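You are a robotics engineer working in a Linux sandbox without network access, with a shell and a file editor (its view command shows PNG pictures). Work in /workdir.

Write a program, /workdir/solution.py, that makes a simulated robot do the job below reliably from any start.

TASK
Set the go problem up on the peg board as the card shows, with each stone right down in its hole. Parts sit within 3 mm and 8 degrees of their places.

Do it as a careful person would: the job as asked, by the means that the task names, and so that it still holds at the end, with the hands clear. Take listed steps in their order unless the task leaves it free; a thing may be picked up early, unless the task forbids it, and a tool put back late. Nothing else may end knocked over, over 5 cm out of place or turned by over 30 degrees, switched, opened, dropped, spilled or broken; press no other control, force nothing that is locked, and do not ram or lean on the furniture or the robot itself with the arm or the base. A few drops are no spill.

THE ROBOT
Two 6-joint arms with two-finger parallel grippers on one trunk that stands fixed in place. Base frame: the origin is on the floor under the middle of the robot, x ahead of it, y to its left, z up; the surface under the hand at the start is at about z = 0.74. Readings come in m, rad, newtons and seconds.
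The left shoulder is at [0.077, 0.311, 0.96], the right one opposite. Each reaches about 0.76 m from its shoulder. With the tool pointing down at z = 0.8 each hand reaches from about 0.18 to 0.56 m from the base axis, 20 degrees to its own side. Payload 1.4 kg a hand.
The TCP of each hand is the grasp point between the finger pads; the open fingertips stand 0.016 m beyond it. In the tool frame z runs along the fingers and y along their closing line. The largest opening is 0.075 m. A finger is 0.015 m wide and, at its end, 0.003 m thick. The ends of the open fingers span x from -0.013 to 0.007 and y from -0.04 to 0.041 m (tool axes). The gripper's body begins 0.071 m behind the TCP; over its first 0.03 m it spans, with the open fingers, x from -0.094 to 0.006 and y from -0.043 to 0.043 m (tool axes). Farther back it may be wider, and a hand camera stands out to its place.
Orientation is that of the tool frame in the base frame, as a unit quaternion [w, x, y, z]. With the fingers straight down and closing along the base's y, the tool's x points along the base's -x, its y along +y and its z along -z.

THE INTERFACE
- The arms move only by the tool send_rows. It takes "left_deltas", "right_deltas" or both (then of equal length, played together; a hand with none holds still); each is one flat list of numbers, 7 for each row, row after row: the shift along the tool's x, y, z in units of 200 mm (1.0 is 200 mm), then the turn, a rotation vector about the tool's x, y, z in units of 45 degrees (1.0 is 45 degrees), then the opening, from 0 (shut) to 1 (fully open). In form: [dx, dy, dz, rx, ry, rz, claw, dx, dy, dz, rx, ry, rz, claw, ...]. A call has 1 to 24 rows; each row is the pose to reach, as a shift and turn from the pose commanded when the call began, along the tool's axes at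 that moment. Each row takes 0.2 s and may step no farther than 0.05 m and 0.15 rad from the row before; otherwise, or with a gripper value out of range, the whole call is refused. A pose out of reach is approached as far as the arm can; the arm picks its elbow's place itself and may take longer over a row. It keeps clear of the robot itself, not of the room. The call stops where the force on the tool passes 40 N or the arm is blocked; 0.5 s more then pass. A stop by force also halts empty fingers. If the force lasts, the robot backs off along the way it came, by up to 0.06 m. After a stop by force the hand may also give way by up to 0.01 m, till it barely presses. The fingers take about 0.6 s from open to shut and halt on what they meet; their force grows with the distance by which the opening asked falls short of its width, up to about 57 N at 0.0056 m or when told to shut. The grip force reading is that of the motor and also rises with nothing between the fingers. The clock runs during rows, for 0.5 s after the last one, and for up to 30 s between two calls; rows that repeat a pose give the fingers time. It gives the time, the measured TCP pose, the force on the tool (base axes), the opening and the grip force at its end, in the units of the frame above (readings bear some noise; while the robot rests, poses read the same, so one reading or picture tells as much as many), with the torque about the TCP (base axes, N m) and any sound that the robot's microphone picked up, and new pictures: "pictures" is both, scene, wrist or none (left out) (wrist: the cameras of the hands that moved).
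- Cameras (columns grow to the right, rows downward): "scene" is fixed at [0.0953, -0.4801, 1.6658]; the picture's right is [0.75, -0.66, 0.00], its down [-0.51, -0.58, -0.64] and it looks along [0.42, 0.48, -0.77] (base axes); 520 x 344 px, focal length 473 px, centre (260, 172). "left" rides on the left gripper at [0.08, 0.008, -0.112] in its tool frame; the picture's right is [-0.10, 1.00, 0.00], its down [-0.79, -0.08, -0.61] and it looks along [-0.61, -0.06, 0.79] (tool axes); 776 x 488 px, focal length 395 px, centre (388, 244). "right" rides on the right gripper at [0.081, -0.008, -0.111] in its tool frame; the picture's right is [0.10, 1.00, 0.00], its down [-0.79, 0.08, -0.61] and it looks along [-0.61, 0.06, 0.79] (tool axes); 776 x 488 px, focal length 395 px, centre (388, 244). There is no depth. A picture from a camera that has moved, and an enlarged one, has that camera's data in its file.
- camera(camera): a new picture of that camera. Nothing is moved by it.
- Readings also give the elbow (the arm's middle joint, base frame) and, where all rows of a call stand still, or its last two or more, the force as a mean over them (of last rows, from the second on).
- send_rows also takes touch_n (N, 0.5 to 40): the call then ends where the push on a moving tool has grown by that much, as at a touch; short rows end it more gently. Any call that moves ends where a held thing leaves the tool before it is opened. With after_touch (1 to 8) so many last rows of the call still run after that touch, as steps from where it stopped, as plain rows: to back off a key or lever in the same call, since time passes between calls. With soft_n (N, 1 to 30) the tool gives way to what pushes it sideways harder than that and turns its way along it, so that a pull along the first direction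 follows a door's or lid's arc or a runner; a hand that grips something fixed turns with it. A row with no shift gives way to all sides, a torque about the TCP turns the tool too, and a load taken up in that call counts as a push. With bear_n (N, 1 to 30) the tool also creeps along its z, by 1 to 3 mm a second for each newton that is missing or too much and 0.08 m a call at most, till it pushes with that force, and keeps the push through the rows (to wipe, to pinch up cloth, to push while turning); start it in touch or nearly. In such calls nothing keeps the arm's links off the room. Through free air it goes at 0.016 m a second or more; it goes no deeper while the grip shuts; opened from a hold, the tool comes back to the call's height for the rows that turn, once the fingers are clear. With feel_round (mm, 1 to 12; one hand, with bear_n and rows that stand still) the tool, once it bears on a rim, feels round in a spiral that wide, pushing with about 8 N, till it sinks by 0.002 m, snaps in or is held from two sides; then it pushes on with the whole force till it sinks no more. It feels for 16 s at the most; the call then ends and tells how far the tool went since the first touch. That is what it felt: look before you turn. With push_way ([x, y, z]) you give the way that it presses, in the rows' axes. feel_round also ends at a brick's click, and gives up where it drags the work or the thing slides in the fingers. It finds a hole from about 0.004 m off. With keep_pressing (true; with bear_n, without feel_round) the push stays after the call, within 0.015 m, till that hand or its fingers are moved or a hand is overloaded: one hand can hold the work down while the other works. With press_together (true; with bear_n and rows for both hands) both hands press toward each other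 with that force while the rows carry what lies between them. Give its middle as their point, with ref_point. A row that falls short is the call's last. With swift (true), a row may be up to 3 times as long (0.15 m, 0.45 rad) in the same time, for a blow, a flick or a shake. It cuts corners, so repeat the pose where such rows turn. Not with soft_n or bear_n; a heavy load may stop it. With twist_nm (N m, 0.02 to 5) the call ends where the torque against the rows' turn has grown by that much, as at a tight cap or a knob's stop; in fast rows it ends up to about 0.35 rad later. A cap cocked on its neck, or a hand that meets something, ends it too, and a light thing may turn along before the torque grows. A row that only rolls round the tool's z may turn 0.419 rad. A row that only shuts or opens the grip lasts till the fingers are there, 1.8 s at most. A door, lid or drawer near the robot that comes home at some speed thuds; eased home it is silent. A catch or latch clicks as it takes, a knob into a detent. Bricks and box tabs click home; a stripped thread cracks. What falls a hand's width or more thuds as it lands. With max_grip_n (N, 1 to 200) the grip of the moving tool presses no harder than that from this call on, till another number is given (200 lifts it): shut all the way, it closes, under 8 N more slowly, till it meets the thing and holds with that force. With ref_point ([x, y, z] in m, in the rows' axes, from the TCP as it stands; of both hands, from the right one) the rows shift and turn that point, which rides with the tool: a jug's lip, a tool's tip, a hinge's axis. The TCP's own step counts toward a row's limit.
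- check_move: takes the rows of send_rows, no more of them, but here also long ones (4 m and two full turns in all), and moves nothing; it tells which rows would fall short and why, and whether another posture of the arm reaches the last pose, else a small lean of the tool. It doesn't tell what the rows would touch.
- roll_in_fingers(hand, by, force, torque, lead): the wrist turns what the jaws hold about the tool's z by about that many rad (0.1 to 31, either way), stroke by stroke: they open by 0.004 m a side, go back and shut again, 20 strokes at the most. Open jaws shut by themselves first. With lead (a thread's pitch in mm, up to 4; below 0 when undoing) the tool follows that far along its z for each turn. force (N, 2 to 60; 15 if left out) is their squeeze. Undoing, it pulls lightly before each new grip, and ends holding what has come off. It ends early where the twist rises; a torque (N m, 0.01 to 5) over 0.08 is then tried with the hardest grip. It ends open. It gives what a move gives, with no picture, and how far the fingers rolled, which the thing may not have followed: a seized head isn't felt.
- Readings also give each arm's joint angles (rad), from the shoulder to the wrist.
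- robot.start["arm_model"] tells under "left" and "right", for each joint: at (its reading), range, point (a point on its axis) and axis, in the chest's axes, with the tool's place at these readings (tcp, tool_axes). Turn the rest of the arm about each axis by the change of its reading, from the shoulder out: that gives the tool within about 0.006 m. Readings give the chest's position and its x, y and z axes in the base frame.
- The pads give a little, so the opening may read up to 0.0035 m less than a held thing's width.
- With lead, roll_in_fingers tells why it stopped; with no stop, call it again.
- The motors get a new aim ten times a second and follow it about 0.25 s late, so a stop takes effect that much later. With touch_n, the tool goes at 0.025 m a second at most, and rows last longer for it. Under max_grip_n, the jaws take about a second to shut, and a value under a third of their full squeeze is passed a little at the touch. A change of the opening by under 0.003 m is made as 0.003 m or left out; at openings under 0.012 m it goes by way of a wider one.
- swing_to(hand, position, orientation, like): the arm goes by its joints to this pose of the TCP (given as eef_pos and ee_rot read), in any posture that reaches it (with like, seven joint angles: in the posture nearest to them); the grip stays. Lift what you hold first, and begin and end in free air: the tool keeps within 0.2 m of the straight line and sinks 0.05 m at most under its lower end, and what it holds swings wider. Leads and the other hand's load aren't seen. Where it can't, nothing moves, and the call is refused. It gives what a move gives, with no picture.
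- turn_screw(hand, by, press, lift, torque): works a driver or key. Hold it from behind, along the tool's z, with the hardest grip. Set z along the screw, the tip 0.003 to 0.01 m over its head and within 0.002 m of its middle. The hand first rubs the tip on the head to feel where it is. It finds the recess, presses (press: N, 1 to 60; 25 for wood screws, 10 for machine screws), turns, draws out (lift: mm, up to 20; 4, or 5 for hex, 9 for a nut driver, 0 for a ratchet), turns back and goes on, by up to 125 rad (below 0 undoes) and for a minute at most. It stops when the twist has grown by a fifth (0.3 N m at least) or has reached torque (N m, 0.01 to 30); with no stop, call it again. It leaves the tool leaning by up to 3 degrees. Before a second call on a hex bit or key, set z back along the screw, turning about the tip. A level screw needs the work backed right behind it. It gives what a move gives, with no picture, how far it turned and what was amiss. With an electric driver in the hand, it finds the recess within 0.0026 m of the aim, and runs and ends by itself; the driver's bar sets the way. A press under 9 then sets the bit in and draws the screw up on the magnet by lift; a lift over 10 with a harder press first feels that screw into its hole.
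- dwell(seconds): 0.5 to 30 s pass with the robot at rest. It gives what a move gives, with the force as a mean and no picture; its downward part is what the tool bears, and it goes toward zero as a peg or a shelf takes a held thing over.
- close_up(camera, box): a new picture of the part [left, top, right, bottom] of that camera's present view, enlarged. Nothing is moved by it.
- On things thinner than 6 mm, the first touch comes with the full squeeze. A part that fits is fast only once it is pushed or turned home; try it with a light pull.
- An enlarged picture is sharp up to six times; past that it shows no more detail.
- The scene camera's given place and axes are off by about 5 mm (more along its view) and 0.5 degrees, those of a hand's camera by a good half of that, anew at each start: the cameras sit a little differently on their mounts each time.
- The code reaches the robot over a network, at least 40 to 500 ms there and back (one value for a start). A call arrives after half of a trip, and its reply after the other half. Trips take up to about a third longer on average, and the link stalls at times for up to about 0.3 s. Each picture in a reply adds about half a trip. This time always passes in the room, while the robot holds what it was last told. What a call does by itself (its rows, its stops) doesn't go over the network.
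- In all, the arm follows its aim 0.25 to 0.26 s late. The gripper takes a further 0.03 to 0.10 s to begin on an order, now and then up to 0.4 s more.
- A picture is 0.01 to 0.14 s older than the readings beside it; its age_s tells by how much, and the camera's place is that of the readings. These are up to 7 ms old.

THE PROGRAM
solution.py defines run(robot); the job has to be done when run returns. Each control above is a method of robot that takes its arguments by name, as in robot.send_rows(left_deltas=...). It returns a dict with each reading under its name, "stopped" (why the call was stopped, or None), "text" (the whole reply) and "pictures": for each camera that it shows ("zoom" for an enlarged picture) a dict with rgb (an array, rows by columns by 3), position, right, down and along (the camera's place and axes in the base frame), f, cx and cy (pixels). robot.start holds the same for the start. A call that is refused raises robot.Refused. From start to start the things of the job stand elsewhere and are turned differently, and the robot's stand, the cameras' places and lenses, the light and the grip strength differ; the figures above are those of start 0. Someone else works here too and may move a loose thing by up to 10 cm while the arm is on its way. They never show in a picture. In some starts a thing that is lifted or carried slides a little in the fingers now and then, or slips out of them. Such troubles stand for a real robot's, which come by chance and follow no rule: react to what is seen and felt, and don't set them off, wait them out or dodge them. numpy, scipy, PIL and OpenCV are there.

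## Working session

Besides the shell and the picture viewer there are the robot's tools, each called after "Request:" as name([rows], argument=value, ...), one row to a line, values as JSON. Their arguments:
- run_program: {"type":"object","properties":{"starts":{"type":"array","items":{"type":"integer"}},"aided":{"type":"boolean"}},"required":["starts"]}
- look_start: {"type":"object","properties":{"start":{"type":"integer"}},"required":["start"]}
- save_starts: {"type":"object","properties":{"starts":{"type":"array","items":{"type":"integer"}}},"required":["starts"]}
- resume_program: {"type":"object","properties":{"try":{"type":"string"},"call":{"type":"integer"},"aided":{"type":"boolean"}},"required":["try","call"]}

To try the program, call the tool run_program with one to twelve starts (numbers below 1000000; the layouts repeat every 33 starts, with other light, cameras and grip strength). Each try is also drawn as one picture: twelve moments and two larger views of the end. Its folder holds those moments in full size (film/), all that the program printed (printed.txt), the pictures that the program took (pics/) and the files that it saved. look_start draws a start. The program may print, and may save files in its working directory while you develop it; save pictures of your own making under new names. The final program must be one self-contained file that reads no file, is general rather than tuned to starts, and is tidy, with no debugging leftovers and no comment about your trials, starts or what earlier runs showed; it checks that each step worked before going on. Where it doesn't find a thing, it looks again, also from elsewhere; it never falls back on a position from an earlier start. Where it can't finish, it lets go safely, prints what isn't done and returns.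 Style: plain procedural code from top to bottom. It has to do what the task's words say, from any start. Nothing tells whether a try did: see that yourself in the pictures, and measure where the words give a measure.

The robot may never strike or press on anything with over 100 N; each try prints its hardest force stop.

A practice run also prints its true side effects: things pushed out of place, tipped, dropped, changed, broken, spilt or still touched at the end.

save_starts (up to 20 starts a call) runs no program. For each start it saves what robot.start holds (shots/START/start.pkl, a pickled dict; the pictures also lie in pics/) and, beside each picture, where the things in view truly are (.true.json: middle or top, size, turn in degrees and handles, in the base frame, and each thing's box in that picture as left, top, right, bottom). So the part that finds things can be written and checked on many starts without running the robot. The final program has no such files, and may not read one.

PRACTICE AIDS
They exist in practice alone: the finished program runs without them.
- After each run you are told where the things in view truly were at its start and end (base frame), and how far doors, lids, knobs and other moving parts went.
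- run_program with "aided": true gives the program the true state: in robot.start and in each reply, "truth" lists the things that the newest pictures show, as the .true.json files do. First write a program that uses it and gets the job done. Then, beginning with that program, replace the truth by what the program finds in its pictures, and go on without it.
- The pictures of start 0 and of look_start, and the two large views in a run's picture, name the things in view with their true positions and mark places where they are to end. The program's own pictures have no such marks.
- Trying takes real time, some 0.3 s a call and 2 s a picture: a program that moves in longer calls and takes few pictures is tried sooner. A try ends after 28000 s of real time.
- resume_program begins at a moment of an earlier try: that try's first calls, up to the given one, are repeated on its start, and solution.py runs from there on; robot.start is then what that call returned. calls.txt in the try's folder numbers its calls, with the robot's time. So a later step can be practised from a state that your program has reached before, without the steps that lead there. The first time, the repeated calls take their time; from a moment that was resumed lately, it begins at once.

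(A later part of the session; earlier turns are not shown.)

View /workdir/m0.png

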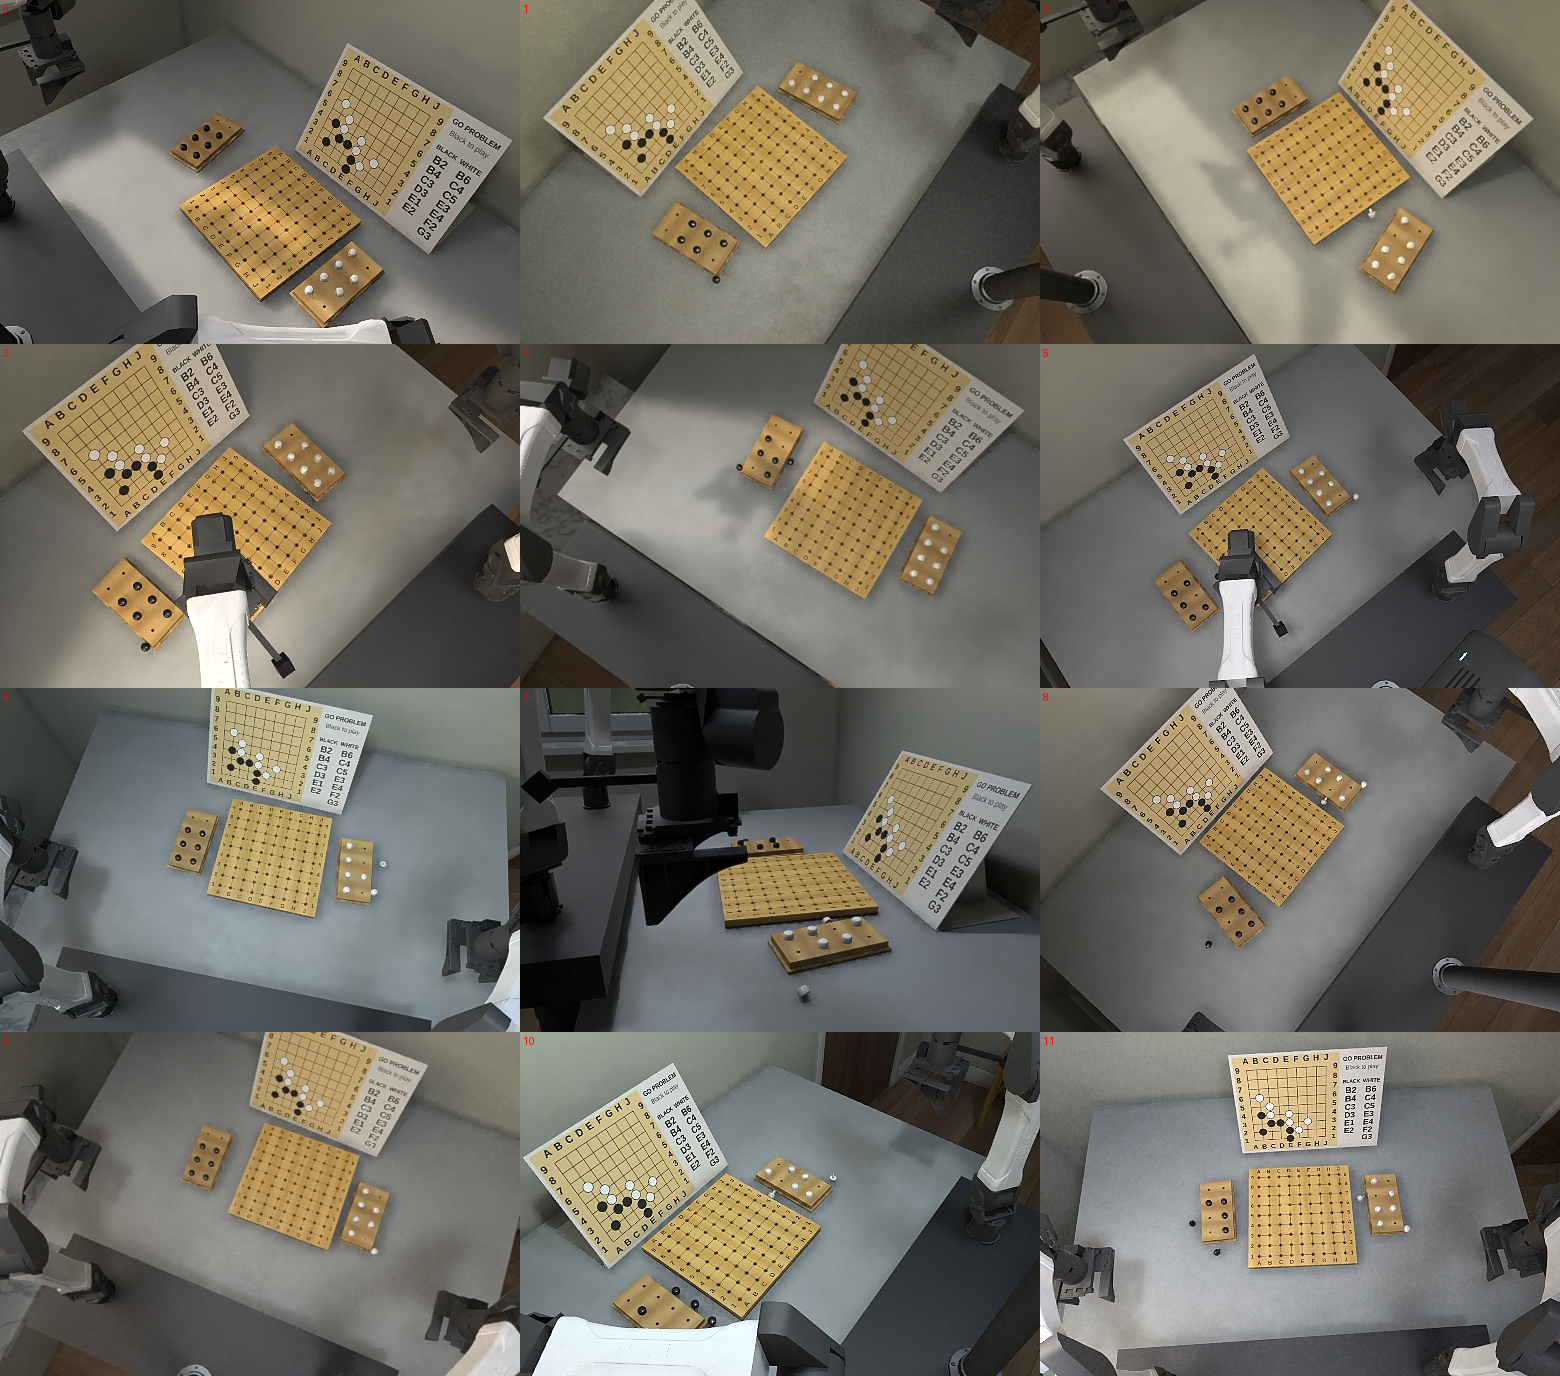

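View /workdir/m1.png

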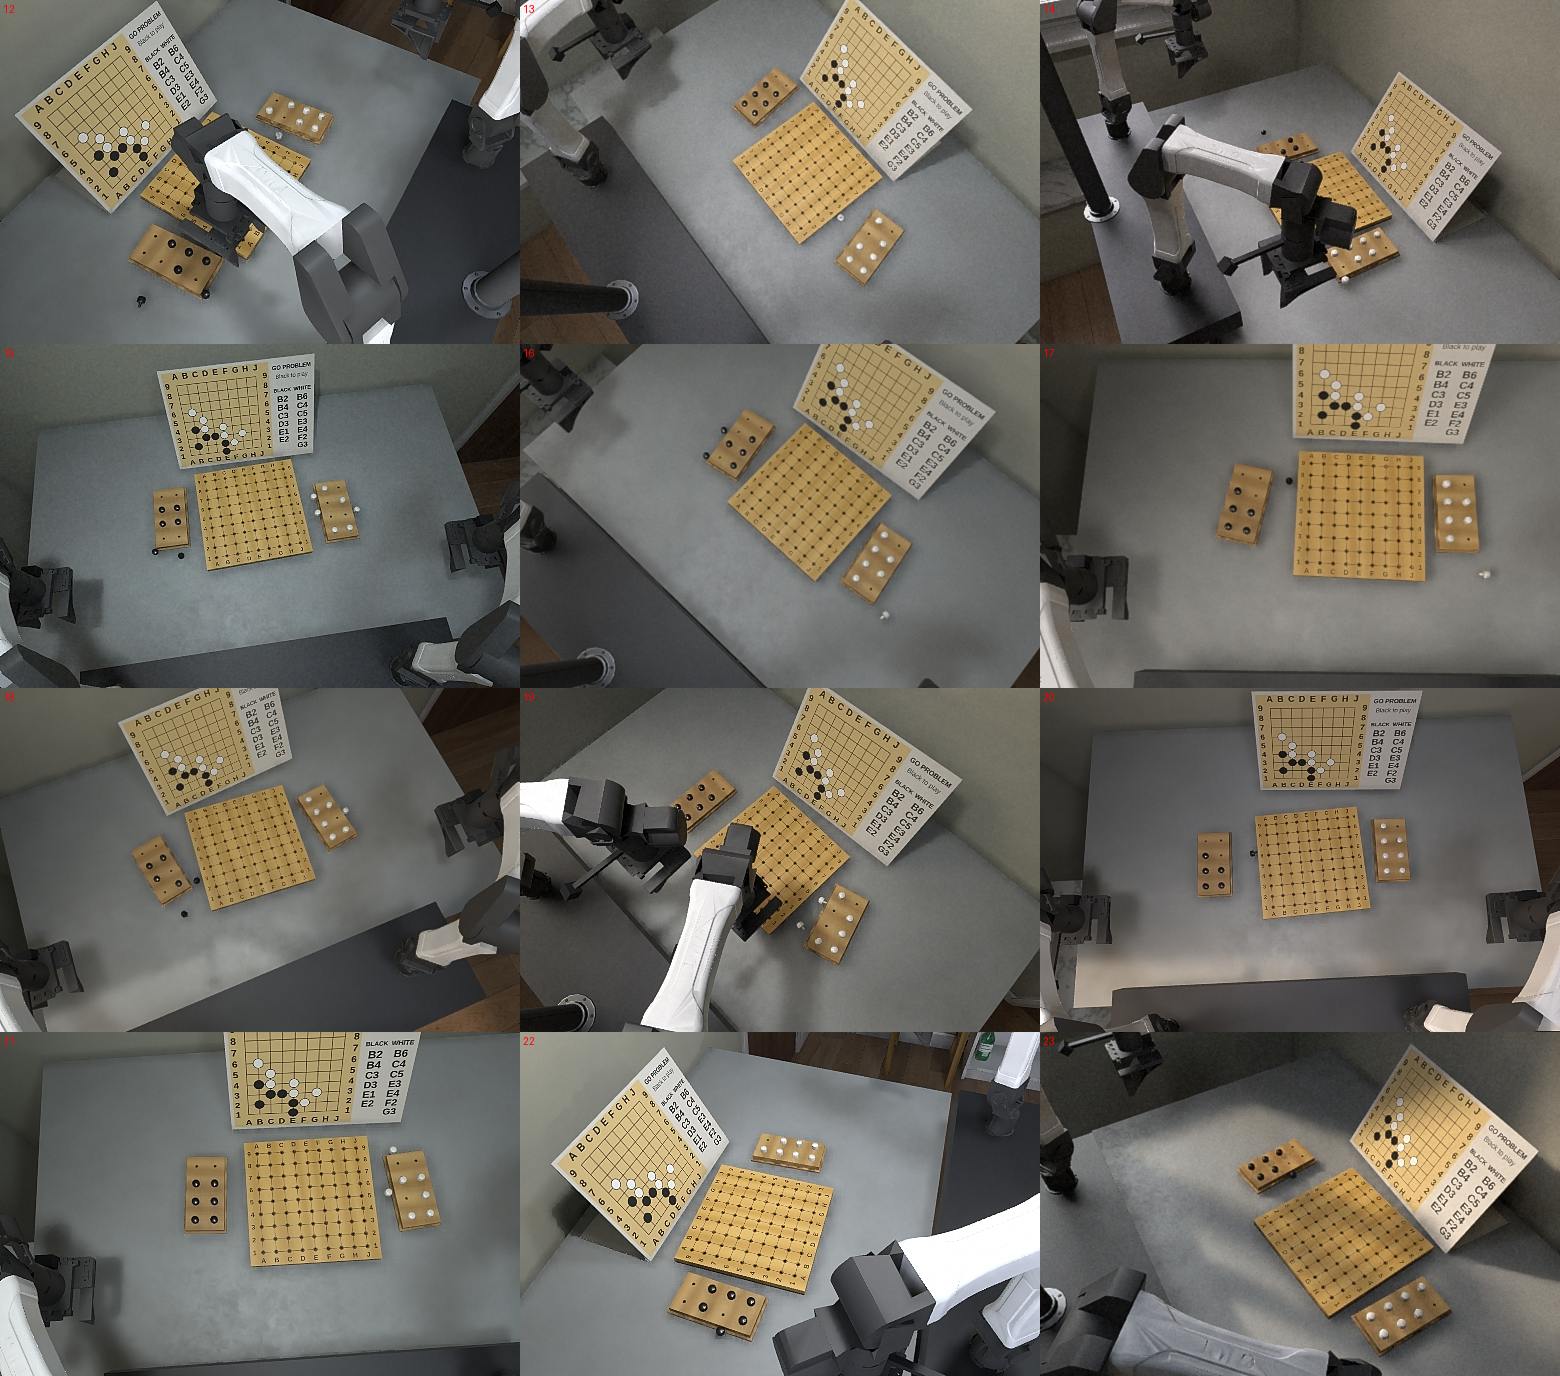

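View /workdir/m2.png

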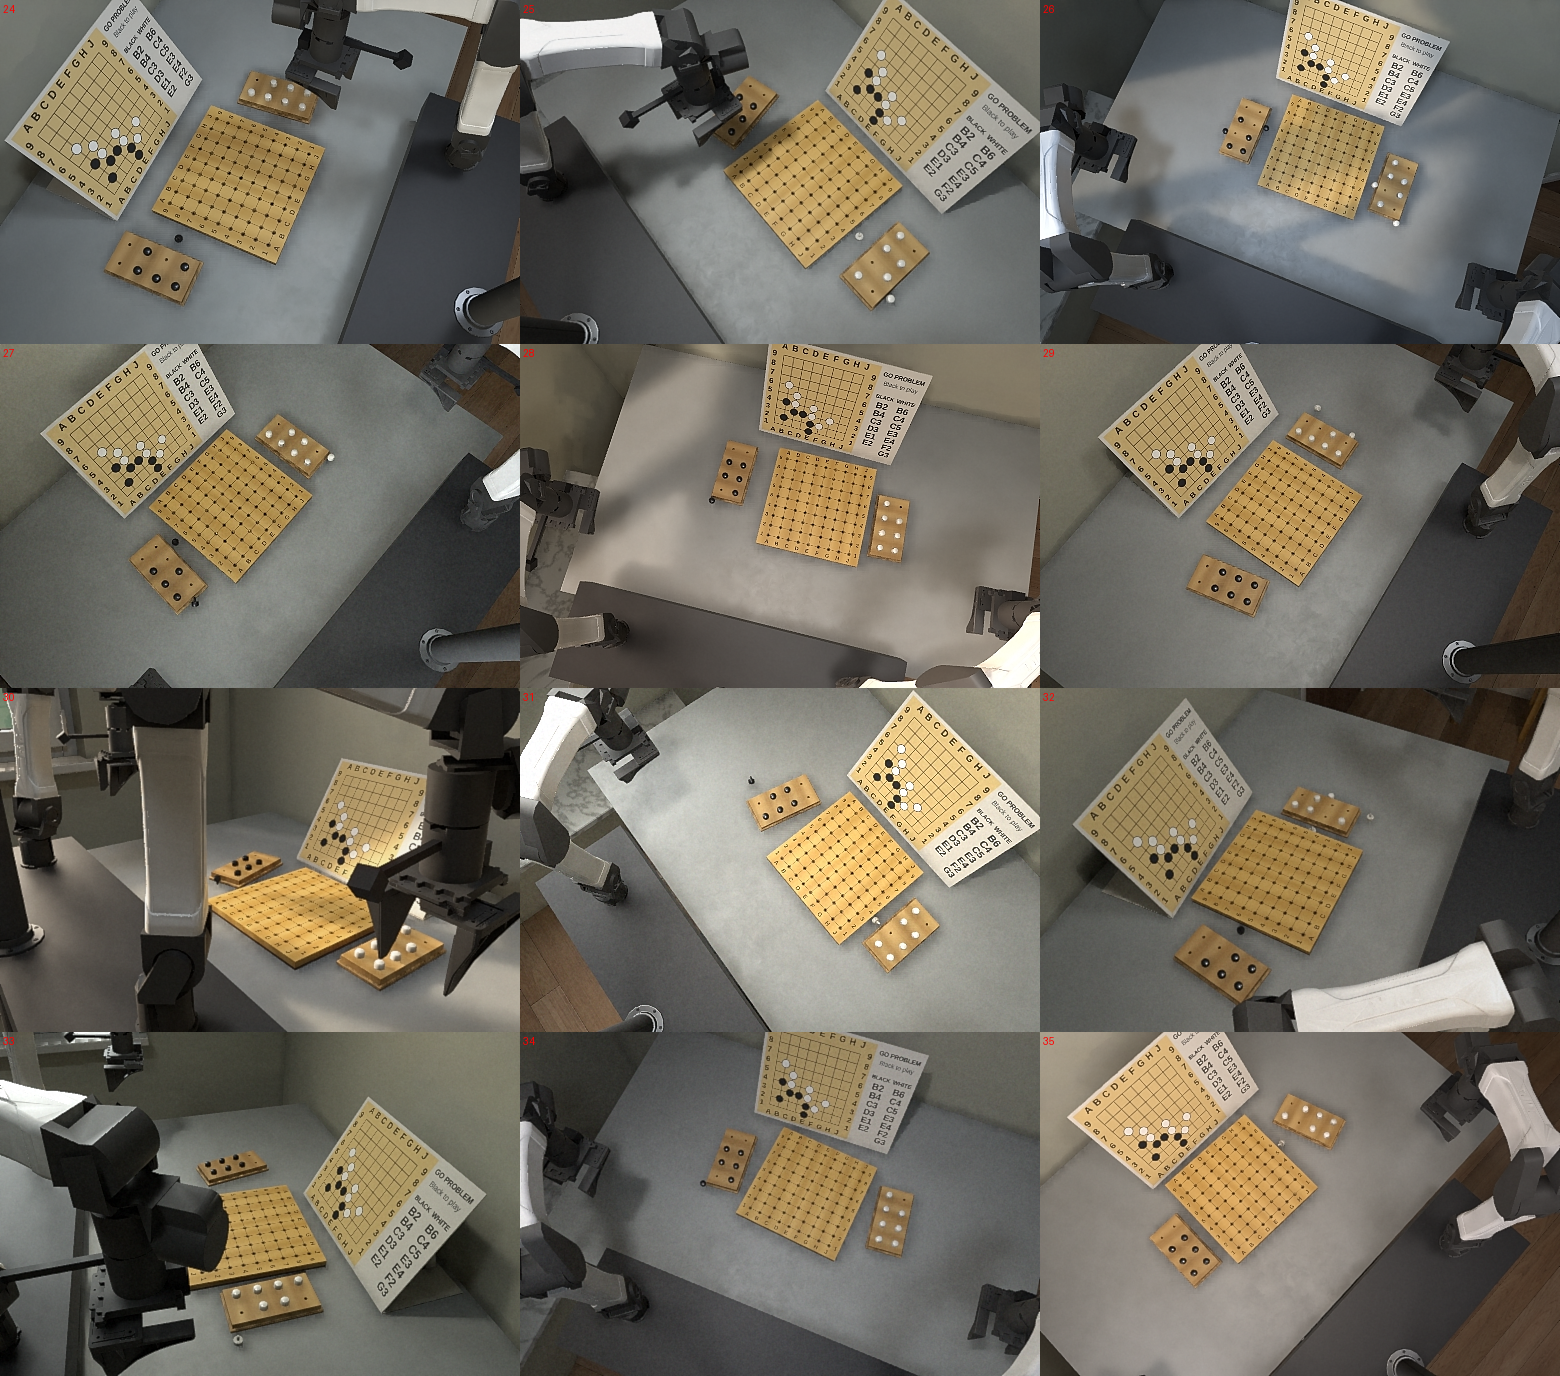

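```bash
mkdir -p /workdir/dev && cd /workdir && cat > dev/base0.py <<'E'
import numpy as np, pickle, os
from scipy.spatial.transform import Rotation as Rot
def quat_R(q): return Rot.from_quat([q[1],q[2],q[3],q[0]]).as_matrix()
def R_quat(R):
    q=Rot.from_matrix(R).as_quat(); return [float(q[3]),float(q[0]),float(q[1]),float(q[2])]
def rv(v): return Rot.from_rotvec(v).as_matrix()
DOWN=np.diag([-1.,1,-1])
def down(yaw=0,pitch=0): return rv([0,0,np.radians(yaw)])@DOWN@rv([0,np.radians(pitch),0])
CMD={}; LOG=[]
def init(robot):
    s=robot.start
    for h in ('left','right'):
        CMD[h]=[np.array(s[h+'_eef_pos']),quat_R(s[h+'_ee_rot']),1.0]
def move(robot,h,p=None,R=None,g=None,step=0.03,hold=0,**kw):
    p0,R0,g0=CMD[h]
    p=p0 if p is None else np.array(p,float); R=R0 if R is None else R; g=g0 if g is None else g
    w=Rot.from_matrix(R0.T@R).as_rotvec(); d=R0.T@(p-p0)
    n=int(max(1,np.ceil(np.linalg.norm(d)/step),np.ceil(np.linalg.norm(w)/0.14)))
    if n+hold>24:
        move(robot,h,(p0+p)/2,R0@rv(w/2),g,step); return move(robot,h,p,R,g,step,hold,**kw)
    rows=[]
    for i in list(range(1,n+1))+[n]*hold:
        rows+=list(d*i/n/0.2)+list(w*i/n/(np.pi/4))+[g]
    r=robot.send_rows(**{h+'_deltas':[float(x) for x in rows]},**kw)
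    CMD[h]=[p,R,g]
    e=np.array(r[h+'_eef_pos'])-p; ew=Rot.from_matrix(quat_R(r[h+'_ee_rot'])@R.T).as_rotvec()
    print(f"t={r['time_s']:.1f}",h,'cmd',p.round(4),'err mm',(e*1e3).round(1),'deg',np.degrees(ew).round(1),'F',r[h+'_force'],'op',r[h+'_opening'],r[h+'_grasp_force'],r['stopped'])
    LOG.append(dict(r,cmd=(h,p,R,g)))
    return r
def save(): pickle.dump(LOG,open('log.pkl','wb'))
E
cat dev/base0.py > solution.py; cat >> solution.py <<'E'
def run(robot):
    init(robot)
    print(os.getcwd(), os.listdir('.'))
    print(robot.start.keys())
    r=move(robot,'right',[0.46,-0.28,0.87],down(),pictures='both'); print(r['text']); print(r.keys())
    r=move(robot,'right',[0.45,-0.32,0.80],down(),0.4,pictures='wrist')
    z=robot.close_up(camera='right',box=[290,120,490,320]); print(z['text']); print({k:(v if k!='rgb' else v.shape) for k,v in z['pictures']['zoom'].items()}); LOG.append(z)
    r=move(robot,'right',[0.42,-0.32,0.82],down(0,-35),0.0,pictures='wrist')
    z=robot.close_up(camera='right',box=[290,120,490,320]); LOG.append(z)
    r=move(robot,'right',[0.46,-0.08,0.86],down(),1.0,pictures='wrist')
    r=move(robot,'right',[0.46,-0.05,0.80],down(),1.0,pictures='wrist')
    z=robot.close_up(camera='right',box=[290,120,490,320]); LOG.append(z)
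    r=move(robot,'right',[0.46,-0.05,0.9],down(),0.4)
    r=move(robot,'left',[0.46,0.15,0.9],down(-90,-45),1.0,pictures='both')
    r=move(robot,'right',None,down(90),0.4,pictures='both')
    LOG.append(robot.camera(camera='left'))
    z=robot.close_up(camera='scene',box=[280,30,520,260]); LOG.append(z)
    print({k:(v if k!='rgb' else v.shape) for k,v in z['pictures']['zoom'].items()})
    print(robot.check_move(left_deltas=[0,0,2,0,0,0,1])['text'])
    save()
E
```

```text
(no output)
```

Request:
run_program(starts=[0], aided=true)

```text
start 0: the program ran to its end; ended at 19 s after 14 calls; force stops 0; side effects: none; picture: runs/004_start0/film.png
truly, at the start (base frame, m): go board middle [0.524, -0.03, 0.75], turned -92.0 degrees; black go stone middle [0.491, 0.263, 0.762], turned 101.0 degrees; black go stone middle [0.5, 0.22, 0.762], turned 101.0 degrees; black go stone middle [0.534, 0.271, 0.762], turned 101.0 degrees; black go stone middle [0.543, 0.228, 0.762], turned 101.0 degrees; black go stone middle [0.578, 0.28, 0.762], turned 101.0 degrees; black go stone middle [0.586, 0.237, 0.762], turned 101.0 degrees; white go stone middle [0.455, -0.229, 0.762], turned 90.0 degrees; white go stone middle [0.499, -0.229, 0.762], turned 90.0 degrees; white go stone middle [0.499, -0.273, 0.762], turned 90.0 degrees; white go stone middle [0.543, -0.229, 0.762], turned 90.0 degrees; white go stone middle [0.543, -0.273, 0.762], turned 90.0 degrees; white go stone middle [0.587, -0.23, 0.762], turned 90.0 degrees; white stone rack middle [0.521, -0.251, 0.75], turned -90.0 degrees; black stone rack middle [0.56, 0.254, 0.75], turned -79.0 degrees
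truly, at the end (base frame, m): go board middle [0.524, -0.03, 0.75], turned -92.0 degrees; black go stone middle [0.491, 0.263, 0.762], turned 101.0 degrees; black go stone middle [0.5, 0.22, 0.762], turned 101.0 degrees; black go stone middle [0.534, 0.271, 0.762], turned 101.0 degrees; black go stone middle [0.543, 0.228, 0.762], turned 101.0 degrees; black go stone middle [0.578, 0.28, 0.762], turned 101.0 degrees; black go stone middle [0.586, 0.237, 0.762], turned 101.0 degrees; white go stone middle [0.455, -0.229, 0.762], turned 90.0 degrees; white go stone middle [0.435, -0.325, 0.752], turned -104.0 degrees; white go stone middle [0.499, -0.229, 0.762], turned 90.0 degrees; white go stone middle [0.499, -0.273, 0.762], turned 90.0 degrees; white go stone middle [0.543, -0.229, 0.762], turned 90.0 degrees; white go stone middle [0.543, -0.273, 0.762], turned 90.0 degrees; white go stone middle [0.587, -0.23, 0.762], turned 90.0 degrees; black stone rack middle [0.56, 0.254, 0.75], turned -79.0 degrees; white stone rack middle [0.521, -0.251, 0.75], turned -90.0 degrees
.8707]
right_ee_rot: [0.001, -0.001, 1.0, 0.0]
right_force: [-5.0, 0.0, -1.3]
right_wrist_torque: [0.05, -0.05, 0.04]
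right_opening: 0.075
right_grasp_force: 0.0
right_joint angles: [0.049, 0.728, 0.0, 1.267, 1.145, 1.571, 0.045]
right_elbow: [0.2551, -0.29, 1.157]
right joints allow a turn about the tool's z of: [2.094, -2.094]
chest position: [0.0, -0.0001, 0.9601]
chest axes: [[1.0, 0.0, 0.0], [0.0, 1.0, 0.0], [0.0, 0.0, 1.0]]
dict_keys(['stopped', 'text', 'time_s', 'left_eef_pos', 'left_ee_rot', 'left_force', 'left_wrist_torque', 'left_opening', 'left_grasp_force', 'left_joint angles', 'left_elbow', 'right_eef_pos', 'right_ee_rot', 'right_force', 'right_wrist_torque', 'right_opening', 'right_grasp_force', 'right_joint angles', 'right_elbow', "right joints allow a turn about the tool's z of", 'chest position', 'chest axes', 'truth', 'pictures'])
t=4.2 right cmd [ 0.45 -0.32  0.8 ] err mm [-0.8  0.3 -0.5] deg [-0.1 -0.2 -0.3] F [0.2, -0.5, 1.0] op 0.0302 0.1 None
2.44 times; it has an f, cx and cy of its own
{'position': array([ 0.3691, -0.328 ,  0.9098]), 'right': array([-0.0919,  0.9958, -0.0021]), 'down': array([0.7857, 0.0738, 0.6142]), 'along': array([ 0.6117,  0.0548, -0.7892]), 'f': 963.8, 'cx': 383.1, 'cy': 302.6, 'age_s': 0.041, 'rgb': (488, 776, 3)}
t=6.3 right cmd [ 0.42 -0.32  0.82] err mm [-1.4 -0.1 -1.7] deg [-0.5  0.3 -0.3] F [3.1, -0.5, -0.6] op 0.0 40.9 None
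t=9.3 right cmd [ 0.46 -0.08  0.86] err mm [-2.  -1.4  1.5] deg [ 0.  -0.3  0.3] F [-5.7, -2.4, -0.7] op 0.075 0.1 None
t=10.7 right cmd [ 0.46 -0.05  0.8 ] err mm [-0.7  0.1  2. ] deg [ 0.  -0.2  0.2] F [-7.3, -3.7, 0.3] op 0.075 0.1 None
t=12.6 right cmd [ 0.46 -0.05  0.9 ] err mm [ -1.2  -0.2 -18.3] deg [ 0.  -0.2  0.1] F [-3.0, -1.6, -1.0] op 0.0302 0.1 None
t=15.9 left cmd [0.46 0.15 0.9 ] err mm [ 1.  -1.3  1.7] deg [0.5 0.  0.3] F [-4.4, -0.3, -0.1] op 0.075 0.1 None
t=17.4 right cmd [ 0.46 -0.05  0.9 ] err mm [ -2.4  -0.9 -19. ] deg [  0.8  -0.4 -75.2] F [-0.5, -1.0, -0.2] op 0.0302 0.0 None
{'position': array([ 0.0953, -0.4801,  1.6658]), 'right': array([ 0.7512, -0.66  ,  0.    ]), 'down': array([-0.5098, -0.5803, -0.6351]), 'along': array([ 0.4192,  0.4771, -0.7725]), 'f': 706.8, 'cx': 131.1, 'cy': 212.4, 'age_s': 0.063, 'rgb': (344, 520, 3)}
left hand would fall short: row 1 (row 1: the arm would meet the other arm; short by 0.177 m and 0.0 rad; no clear posture reaches the last pose from here; it does with the tool turned by [0.0, -0.192, 0.192] rad about the base axes)
```

```bash
cd /workdir; ls -R runs/004_start0 | head -60; cat runs/004_start0/calls.txt; head -30 runs/004_start0/printed.txt
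```

```text
runs/004_start0:
calls.txt
film
film.png
log.pkl
pics
printed.txt
solution.py

runs/004_start0/film:
00_0s.png
01_0s.png
02_3s.png
03_3s.png
04_9s.png
05_9s.png
06_16s.png
07_16s.png
08_17s.png
09_17s.png
10_19s.png
11_19s.png

runs/004_start0/pics:
000_left.json
000_left.png
000_right.json
000_right.png
000_scene.json
000_scene.png
001_right.json
001_right.png
001_scene.json
001_scene.png
002_right.json
002_right.png
003_zoom.json
003_zoom.png
004_right.json
004_right.png
005_zoom.json
005_zoom.png
006_right.json
006_right.png
008_right.json
008_right.png
009_zoom.json
009_zoom.png
011_left.json
011_left.png
011_scene.json
011_scene.png
012_right.json
012_right.png
012_scene.json
012_scene.png
013_left.json
013_left.png
014_zoom.json
014_zoom.png
1 2.6 s send_rows
2 4.2 s send_rows
3 4.5 s close_up
4 6.3 s send_rows
5 6.6 s close_up
6 9.3 s send_rows
7 10.7 s send_rows
8 11.0 s close_up
9 12.6 s send_rows
10 15.9 s send_rows
11 17.4 s send_rows
12 17.8 s camera
13 18.1 s close_up
14 18.4 s check_move
/workdir/runs/004_start0 ['.link', 'solution.py', 'printed.txt', 'pics']
dict_keys(['stopped', 'text', 'time_s', 'left_eef_pos', 'left_ee_rot', 'left_force', 'left_wrist_torque', 'left_opening', 'left_grasp_force', 'left_joint angles', 'left_elbow', 'right_eef_pos', 'right_ee_rot', 'right_force', 'right_wrist_torque', 'right_opening', 'right_grasp_force', 'right_joint angles', 'right_elbow', 'chest position', 'chest axes', 'truth', 'pictures', 'arm_model'])
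t=2.6 right cmd [ 0.46 -0.28  0.87] err mm [-0.6  1.4  0.7] deg [ 0.  -0.1  0.1] F [-5.0, 0.0, -1.3] op 0.075 0.0 None
time_s: 2.6
left_eef_pos: [0.264, 0.4593, 0.9596]
left_ee_rot: [-0.001, -0.002, 1.0, 0.004]
left_force: [0.5, 0.2, -0.2]
left_wrist_torque: [-0.02, 0.03, -0.03]
left_opening: 0.075
left_grasp_force: 0.1
left_joint angles: [-0.567, 0.089, 0.0, 1.815, 1.237, 1.578, -0.564]
left_elbow: [0.0972, 0.323, 1.2231]
right_eef_pos: [0.4594, -0.2786, 0.8707]
right_ee_rot: [0.001, -0.001, 1.0, 0.0]
right_force: [-5.0, 0.0, -1.3]
right_wrist_torque: [0.05, -0.05, 0.04]
right_opening: 0.075
right_grasp_force: 0.0
right_joint angles: [0.049, 0.728, 0.0, 1.267, 1.145, 1.571, 0.045]
right_elbow: [0.2551, -0.29, 1.157]
right joints allow a turn about the tool's z of: [2.094, -2.094]
chest position: [0.0, -0.0001, 0.9601]
chest axes: [[1.0, 0.0, 0.0], [0.0, 1.0, 0.0], [0.0, 0.0, 1.0]]
dict_keys(['stopped', 'text', 'time_s', 'left_eef_pos', 'left_ee_rot', 'left_force', 'left_wrist_torque', 'left_opening', 'left_grasp_force', 'left_joint angles', 'left_elbow', 'right_eef_pos', 'right_ee_rot', 'right_force', 'right_wrist_torque', 'right_opening', 'right_grasp_force', 'right_joint angles', 'right_elbow', "right joints allow a turn about the tool's z of", 'chest position', 'chest axes', 'truth', 'pictures'])
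t=4.2 right cmd [ 0.45 -0.32  0.8 ] err mm [-0.8  0.3 -0.5] deg [-0.1 -0.2 -0.3] F [0.2, -0.5, 1.0] op 0.0302 0.1 None
2.44 times; it has an f, cx and cy of its own
{'position': array([ 0.3691, -0.328 ,  0.9098]), 'right': array([-0.0919,  0.9958, -0.0021]), 'down': array([0.7857, 0.0738, 0.6142]), 'along': array([ 0.6117,  0.0548, -0.7892]), 'f': 963.8, 'cx': 383.1, 'cy': 302.6, 'age_s': 0.041, 'rgb': (488, 776, 3)}
t=6.3 right cmd [ 0.42 -0.32  0.82] err mm [-1.4 -0.1 -1.7] deg [-0.5  0.3 -0.3] F [3.1, -0.5, -0.6] op 0.0 40.9 None
t=9.3 right cmd [ 0.46 -0.08  0.86] err mm [-2.  -1.4  1.5] deg [ 0.  -0.3  0.3] F [-5.7, -2.4, -0.7] op 0.075 0.1 None
t=10.7 right cmd [ 0.46 -0.05  0.8 ] err mm [-0.7  0.1  2. ] deg [ 0.  -0.2  0.2] F [-7.3, -3.7, 0.3] op 0.075 0.1 None
```

View /workdir/runs/004_start0/film.png

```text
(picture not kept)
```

```bash
cd /workdir; cat > dev/mm.py <<'E'
import sys
from PIL import Image, ImageDraw
# usage: mm.py out cols scale files...
out,cols,sc=sys.argv[1],int(sys.argv[2]),float(sys.argv[3]); fs=sys.argv[4:]
ims=[Image.open(f).convert('RGB') for f in fs]
w=int(max(i.width for i in ims)*sc); h=int(max(i.height for i in ims)*sc)
M=Image.new('RGB',(cols*w,((len(ims)+cols-1)//cols)*h))
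for k,(i,f) in enumerate(zip(ims,fs)):
    j=i.resize((int(i.width*sc),int(i.height*sc)),Image.LANCZOS); ImageDraw.Draw(j).text((3,3),f.split('/')[-1][:-4],fill=(255,0,0))
    M.paste(j,((k%cols)*w,(k//cols)*h))
M.save(out)
E
cd runs/004_start0/pics; python3 /workdir/dev/mm.py /workdir/v.png 2 1 002_right.png 003_zoom.png 004_right.png 005_zoom.png 008_right.png 009_zoom.png 013_left.png 014_zoom.png
```

```text
(no output)
```

View /workdir/v.png

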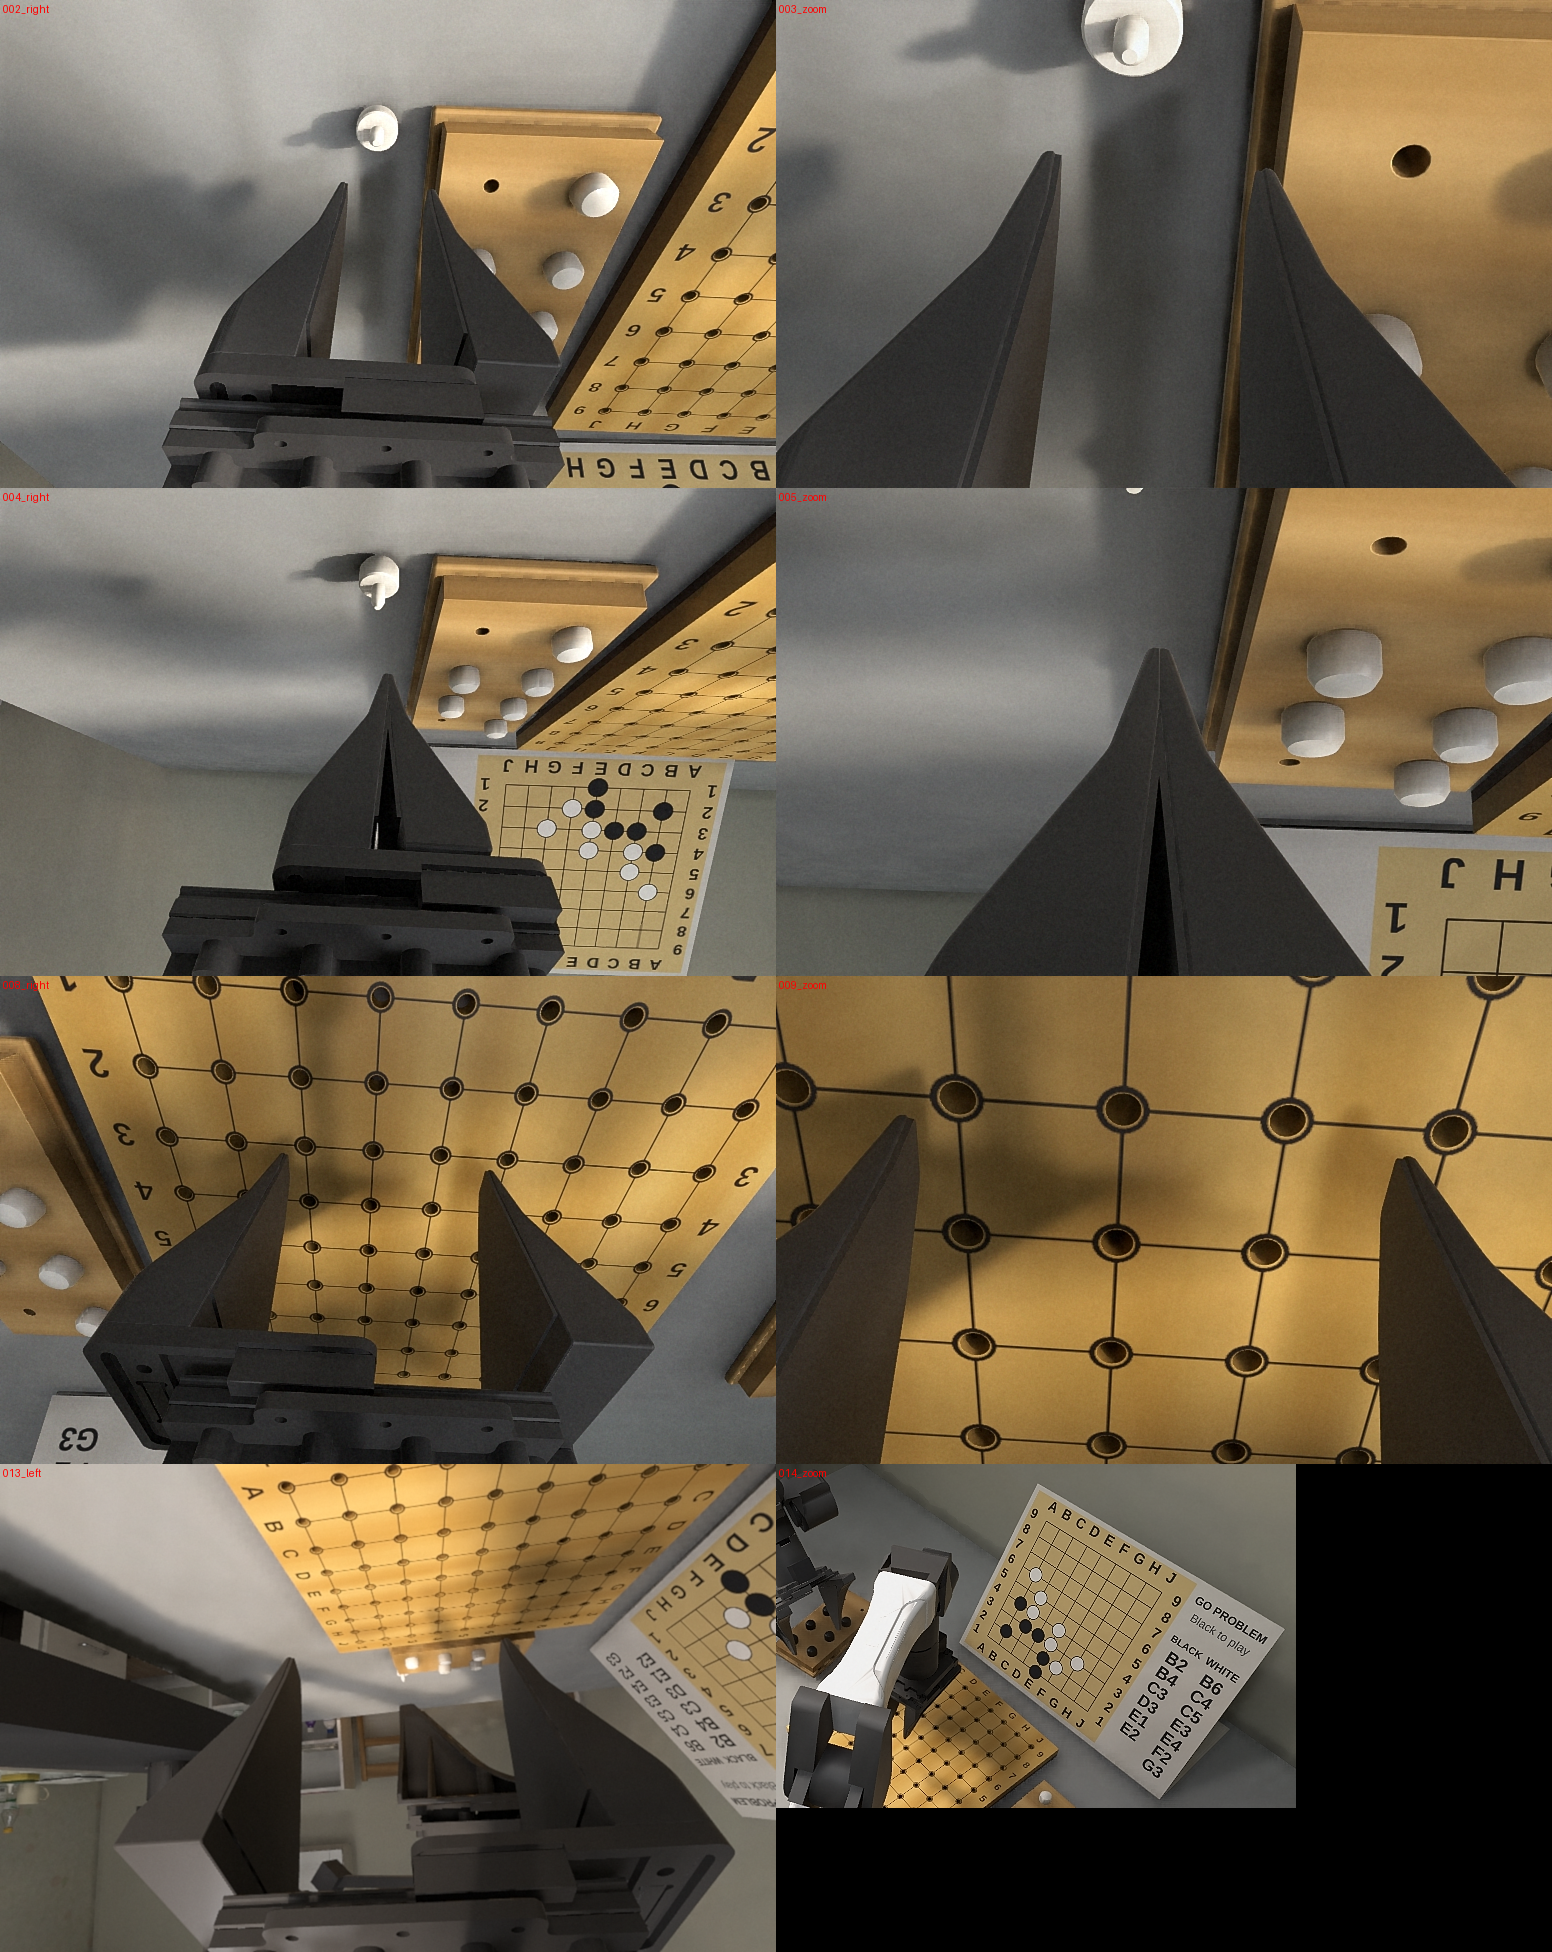

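```bash
cd /workdir; cat > dev/kin0.py <<'E'
JO=[0,1,3,4,5,6]
def build_arm(start,h):
    m=start['arm_model'][h]; C=np.array(start['chest position'])
    P=np.array(m['point'])[JO]+C; A=np.array(m['axis'])[JO]; A/=np.linalg.norm(A,axis=1)[:,None]
    R0=np.array(m['tool_axes']).T; u,s,vt=np.linalg.svd(R0); R0=u@vt
    return dict(P=P,A=A,q0=np.array(m['at'])[JO],lim=np.array(m['range'])[JO],p0=np.array(m['tcp'])+C,R0=R0)
def fk(arm,q):
    R=np.eye(3); t=np.zeros(3)
    for i in range(6):
        Ri=rv(arm['A'][i]*(q[i]-arm['q0'][i])); t=t+R@(arm['P'][i]-Ri@arm['P'][i]); R=R@Ri
    return R@arm['p0']+t, R@arm['R0']
def ik(arm,p,R):
    from scipy.optimize import least_squares
    def f(q):
        a,B=fk(arm,q); return np.r_[a-p,0.2*Rot.from_matrix(B@R.T).as_rotvec()]
    q0=np.array([0,0.8,1.2,1.0,1.57,0])
    r=least_squares(f,q0,bounds=(arm['lim'][:,0],arm['lim'][:,1]))
    return r.x,np.linalg.norm(r.fun)
E
cat > /tmp/t.py <<'E'
exec(open('dev/base0.py').read()); exec(open('dev/kin0.py').read())
np.set_printoptions(precision=4,suppress=True,linewidth=160)
s=pickle.load(open('shots/0/start.pkl','rb')); L=pickle.load(open('runs/004_start0/log.pkl','rb'))
arm={h:build_arm(s,h) for h in('left','right')}
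for r in L:
    if 'cmd' in r:
        h=r['cmd'][0]; p,R=fk(arm[h],np.array(r[h+'_joint angles'])[JO])
        print(h,(p-r[h+'_eef_pos'])*1e3,np.degrees(Rot.from_matrix(R@quat_R(r[h+'_ee_rot']).T).as_rotvec()), r[h+'_joint angles'])
        if h in r['pictures']:
            c=r['pictures'][h]; Rt=quat_R(r[h+'_ee_rot']); print('   cam',Rt.T@(c['position']-r[h+'_eef_pos']),Rt.T@c['right'],Rt.T@c['along'])
for k in range(0,40,4):
    s=pickle.load(open(f'shots/{k}/start.pkl','rb'))
    for h in('left','right'):
        a=build_arm(s,h); p,R=fk(a,np.array([0,0,1.57,1.0,1.57,0])); c=s['pictures'][h]; Rt=quat_R(s[h+'_ee_rot'])
        print(k,h,a['P'][0],p,s[h+'_eef_pos'],c['f'],c['rgb'].shape[:2],Rt.T@(c['position']-s[h+'_eef_pos']),Rt.T@c['along'])
E
python3 /tmp/t.py
```

```text
right [ 0.081   0.0645 -0.0454] [-0.0075  0.0189  0.1104] [0.049, 0.728, 0.0, 1.267, 1.145, 1.571, 0.045]
   cam [ 0.0797 -0.0088 -0.1106] [ 0.0973  0.9953 -0.0004] [-0.6094  0.0599  0.7905]
right [-0.0621 -0.0313  0.3141] [-0.0179  0.0823  0.0528] [-0.045, 0.777, 0.0, 1.477, 0.885, 1.573, -0.04]
   cam [ 0.0795 -0.009  -0.1105] [ 0.0982  0.9952 -0.0005] [-0.6085  0.0603  0.7912]
right [0.2806 0.1082 0.3015] [ 0.0286 -0.1223  0.0723] [-0.061, 0.223, 0.0, 2.363, -0.051, 1.545, -0.052]
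   cam [ 0.0805 -0.0089 -0.1099] [ 0.0963  0.9953 -0.0006] [-0.6103  0.0596  0.79  ]
right [-0.0856  0.224  -0.1089] [ 0.0297 -0.0032 -0.0618] [0.461, 0.983, 0.0, 0.846, 1.307, 1.573, 0.456]
   cam [ 0.0796 -0.0088 -0.1103] [ 0.096   0.9954 -0.0006] [-0.6105  0.0594  0.7898]
right [ 0.0281  0.1174 -0.0137] [-0.0082 -0.0159  0.0528] [0.515, 1.124, 0.0, 0.813, 1.201, 1.573, 0.51]
   cam [ 0.08   -0.0088 -0.1102] [0.0981 0.9952 0.0002] [-0.6093  0.06    0.7906]
right [0.3259 0.2442 0.2306] [-0.0011 -0.1439 -0.0047] [0.515, 1.155, 0.0, 0.433, 1.548, 1.574, 0.513]
left [0.2928 0.2562 0.5666] [-0.1306  0.0024  0.002 ] [0.162, 0.518, 0.0, 1.553, 0.909, 0.806, -1.339]
   cam [ 0.0801  0.0091 -0.111 ] [-0.0985  0.9952  0.0016] [-0.6099 -0.0617  0.79  ]
right [ 0.2178 -0.4175  0.4244] [-0.0409  0.0275 -0.0413] [0.534, 1.166, 0.0, 0.412, 1.55, 1.573, 0.276]
   cam [ 0.0799 -0.0088 -0.1106] [0.097  0.9952 0.0004] [-0.6087  0.059   0.7912]
0 left [0.06   0.2999 0.9192] [0.4179 0.2997 1.0584] [0.264, 0.4592, 0.9596] 395.0 (488, 776) [ 0.0789  0.0076 -0.1112] [-0.6097 -0.0606  0.7904]
0 right [ 0.06   -0.3001  0.9192] [ 0.4179 -0.2999  1.0584] [0.2584, -0.4666, 0.9604] 395.0 (488, 776) [ 0.08   -0.0083 -0.1104] [-0.6099  0.0581  0.7904]
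4 left [0.0599 0.2998 0.919 ] [0.4178 0.2997 1.0582] [0.2827, 0.4341, 0.995] 395.0 (488, 776) [ 0.0792  0.0075 -0.1111] [-0.6098 -0.0591  0.7902]
4 right [ 0.0599 -0.3002  0.919 ] [ 0.4179 -0.3001  1.0582] [0.2364, -0.4885, 1.0204] 395.0 (488, 776) [ 0.079 -0.008 -0.111] [-0.6086  0.0591  0.7913]
8 left [0.06   0.3001 0.9191] [0.4179 0.2999 1.0583] [0.266, 0.4586, 0.9598] 395.0 (488, 776) [ 0.0802  0.0089 -0.1111] [-0.608  -0.061   0.7916]
8 right [ 0.06   -0.2999  0.9191] [ 0.418  -0.2998  1.0583] [0.2553, -0.4642, 1.018] 395.0 (488, 776) [ 0.0801 -0.0065 -0.1109] [-0.6082  0.0593  0.7916]
12 left [0.0599 0.3    0.9191] [0.4178 0.2998 1.0583] [0.3538, 0.1785, 0.9612] 395.0 (488, 776) [ 0.0809  0.0071 -0.1111] [-0.6086 -0.058   0.7913]
12 right [ 0.0599 -0.3     0.9191] [ 0.4179 -0.2999  1.0583] [0.2565, -0.4697, 0.9613] 395.0 (488, 776) [ 0.0808 -0.0081 -0.1107] [-0.6082  0.0621  0.7913]
16 left [0.06   0.2999 0.9192] [0.4179 0.2998 1.0584] [0.2797, 0.4363, 0.9613] 395.0 (488, 776) [ 0.0805  0.0092 -0.1109] [-0.6096 -0.0604  0.7904]
16 right [ 0.06   -0.3001  0.9192] [ 0.4179 -0.3     1.0584] [0.2962, -0.5543, 0.9606] 395.0 (488, 776) [ 0.0796 -0.0063 -0.1111] [-0.6086  0.0607  0.7913]
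20 left [0.0601 0.2999 0.9191] [0.418  0.2998 1.0583] [0.2807, 0.4383, 0.9607] 395.0 (488, 776) [ 0.079   0.0075 -0.1112] [-0.6099 -0.0584  0.7904]
20 right [ 0.0601 -0.3001  0.9191] [ 0.4181 -0.3     1.0583] [0.2395, -0.4849, 0.9889] 395.0 (488, 776) [ 0.079  -0.0082 -0.1108] [-0.61    0.0587  0.7902]
24 left [0.0601 0.3    0.9191] [0.418  0.2999 1.0583] [0.2893, 0.4222, 0.9604] 395.0 (488, 776) [ 0.0794  0.0084 -0.1111] [-0.6107 -0.061   0.7896]
24 right [ 0.0601 -0.3     0.9191] [ 0.418  -0.2998  1.0583] [0.3339, -0.26, 0.9963] 395.0 (488, 776) [ 0.0784 -0.0078 -0.1104] [-0.6102  0.0586  0.7901]
28 left [0.0601 0.3001 0.9192] [0.418  0.3    1.0584] [0.291, 0.4156, 0.9821] 395.0 (488, 776) [ 0.0788  0.0084 -0.1112] [-0.6088 -0.0605  0.791 ]
28 right [ 0.0601 -0.2999  0.9192] [ 0.4181 -0.2998  1.0584] [0.2731, -0.5761, 0.9615] 395.0 (488, 776) [ 0.0787 -0.0077 -0.1107] [-0.6097  0.0587  0.7905]
32 left [0.06   0.3    0.9192] [0.4179 0.2999 1.0584] [0.2528, 0.4722, 0.9901] 395.0 (488, 776) [ 0.0793  0.0067 -0.1097] [-0.6092 -0.0605  0.7908]
32 right [ 0.06   -0.3     0.9192] [ 0.4179 -0.2999  1.0584] [0.2678, -0.4504, 0.9943] 395.0 (488, 776) [ 0.0809 -0.0089 -0.1108] [-0.6098  0.0601  0.7904]
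36 left [0.0601 0.3    0.9193] [0.418  0.2998 1.0585] [0.2671, 0.4562, 0.96] 395.0 (488, 776) [ 0.0805  0.0087 -0.1111] [-0.6104 -0.061   0.7897]
36 right [ 0.0601 -0.3     0.9193] [ 0.418  -0.2998  1.0586] [0.2555, -0.4701, 1.0069] 395.0 (488, 776) [ 0.0801 -0.0066 -0.1108] [-0.6106  0.0588  0.7898]
```

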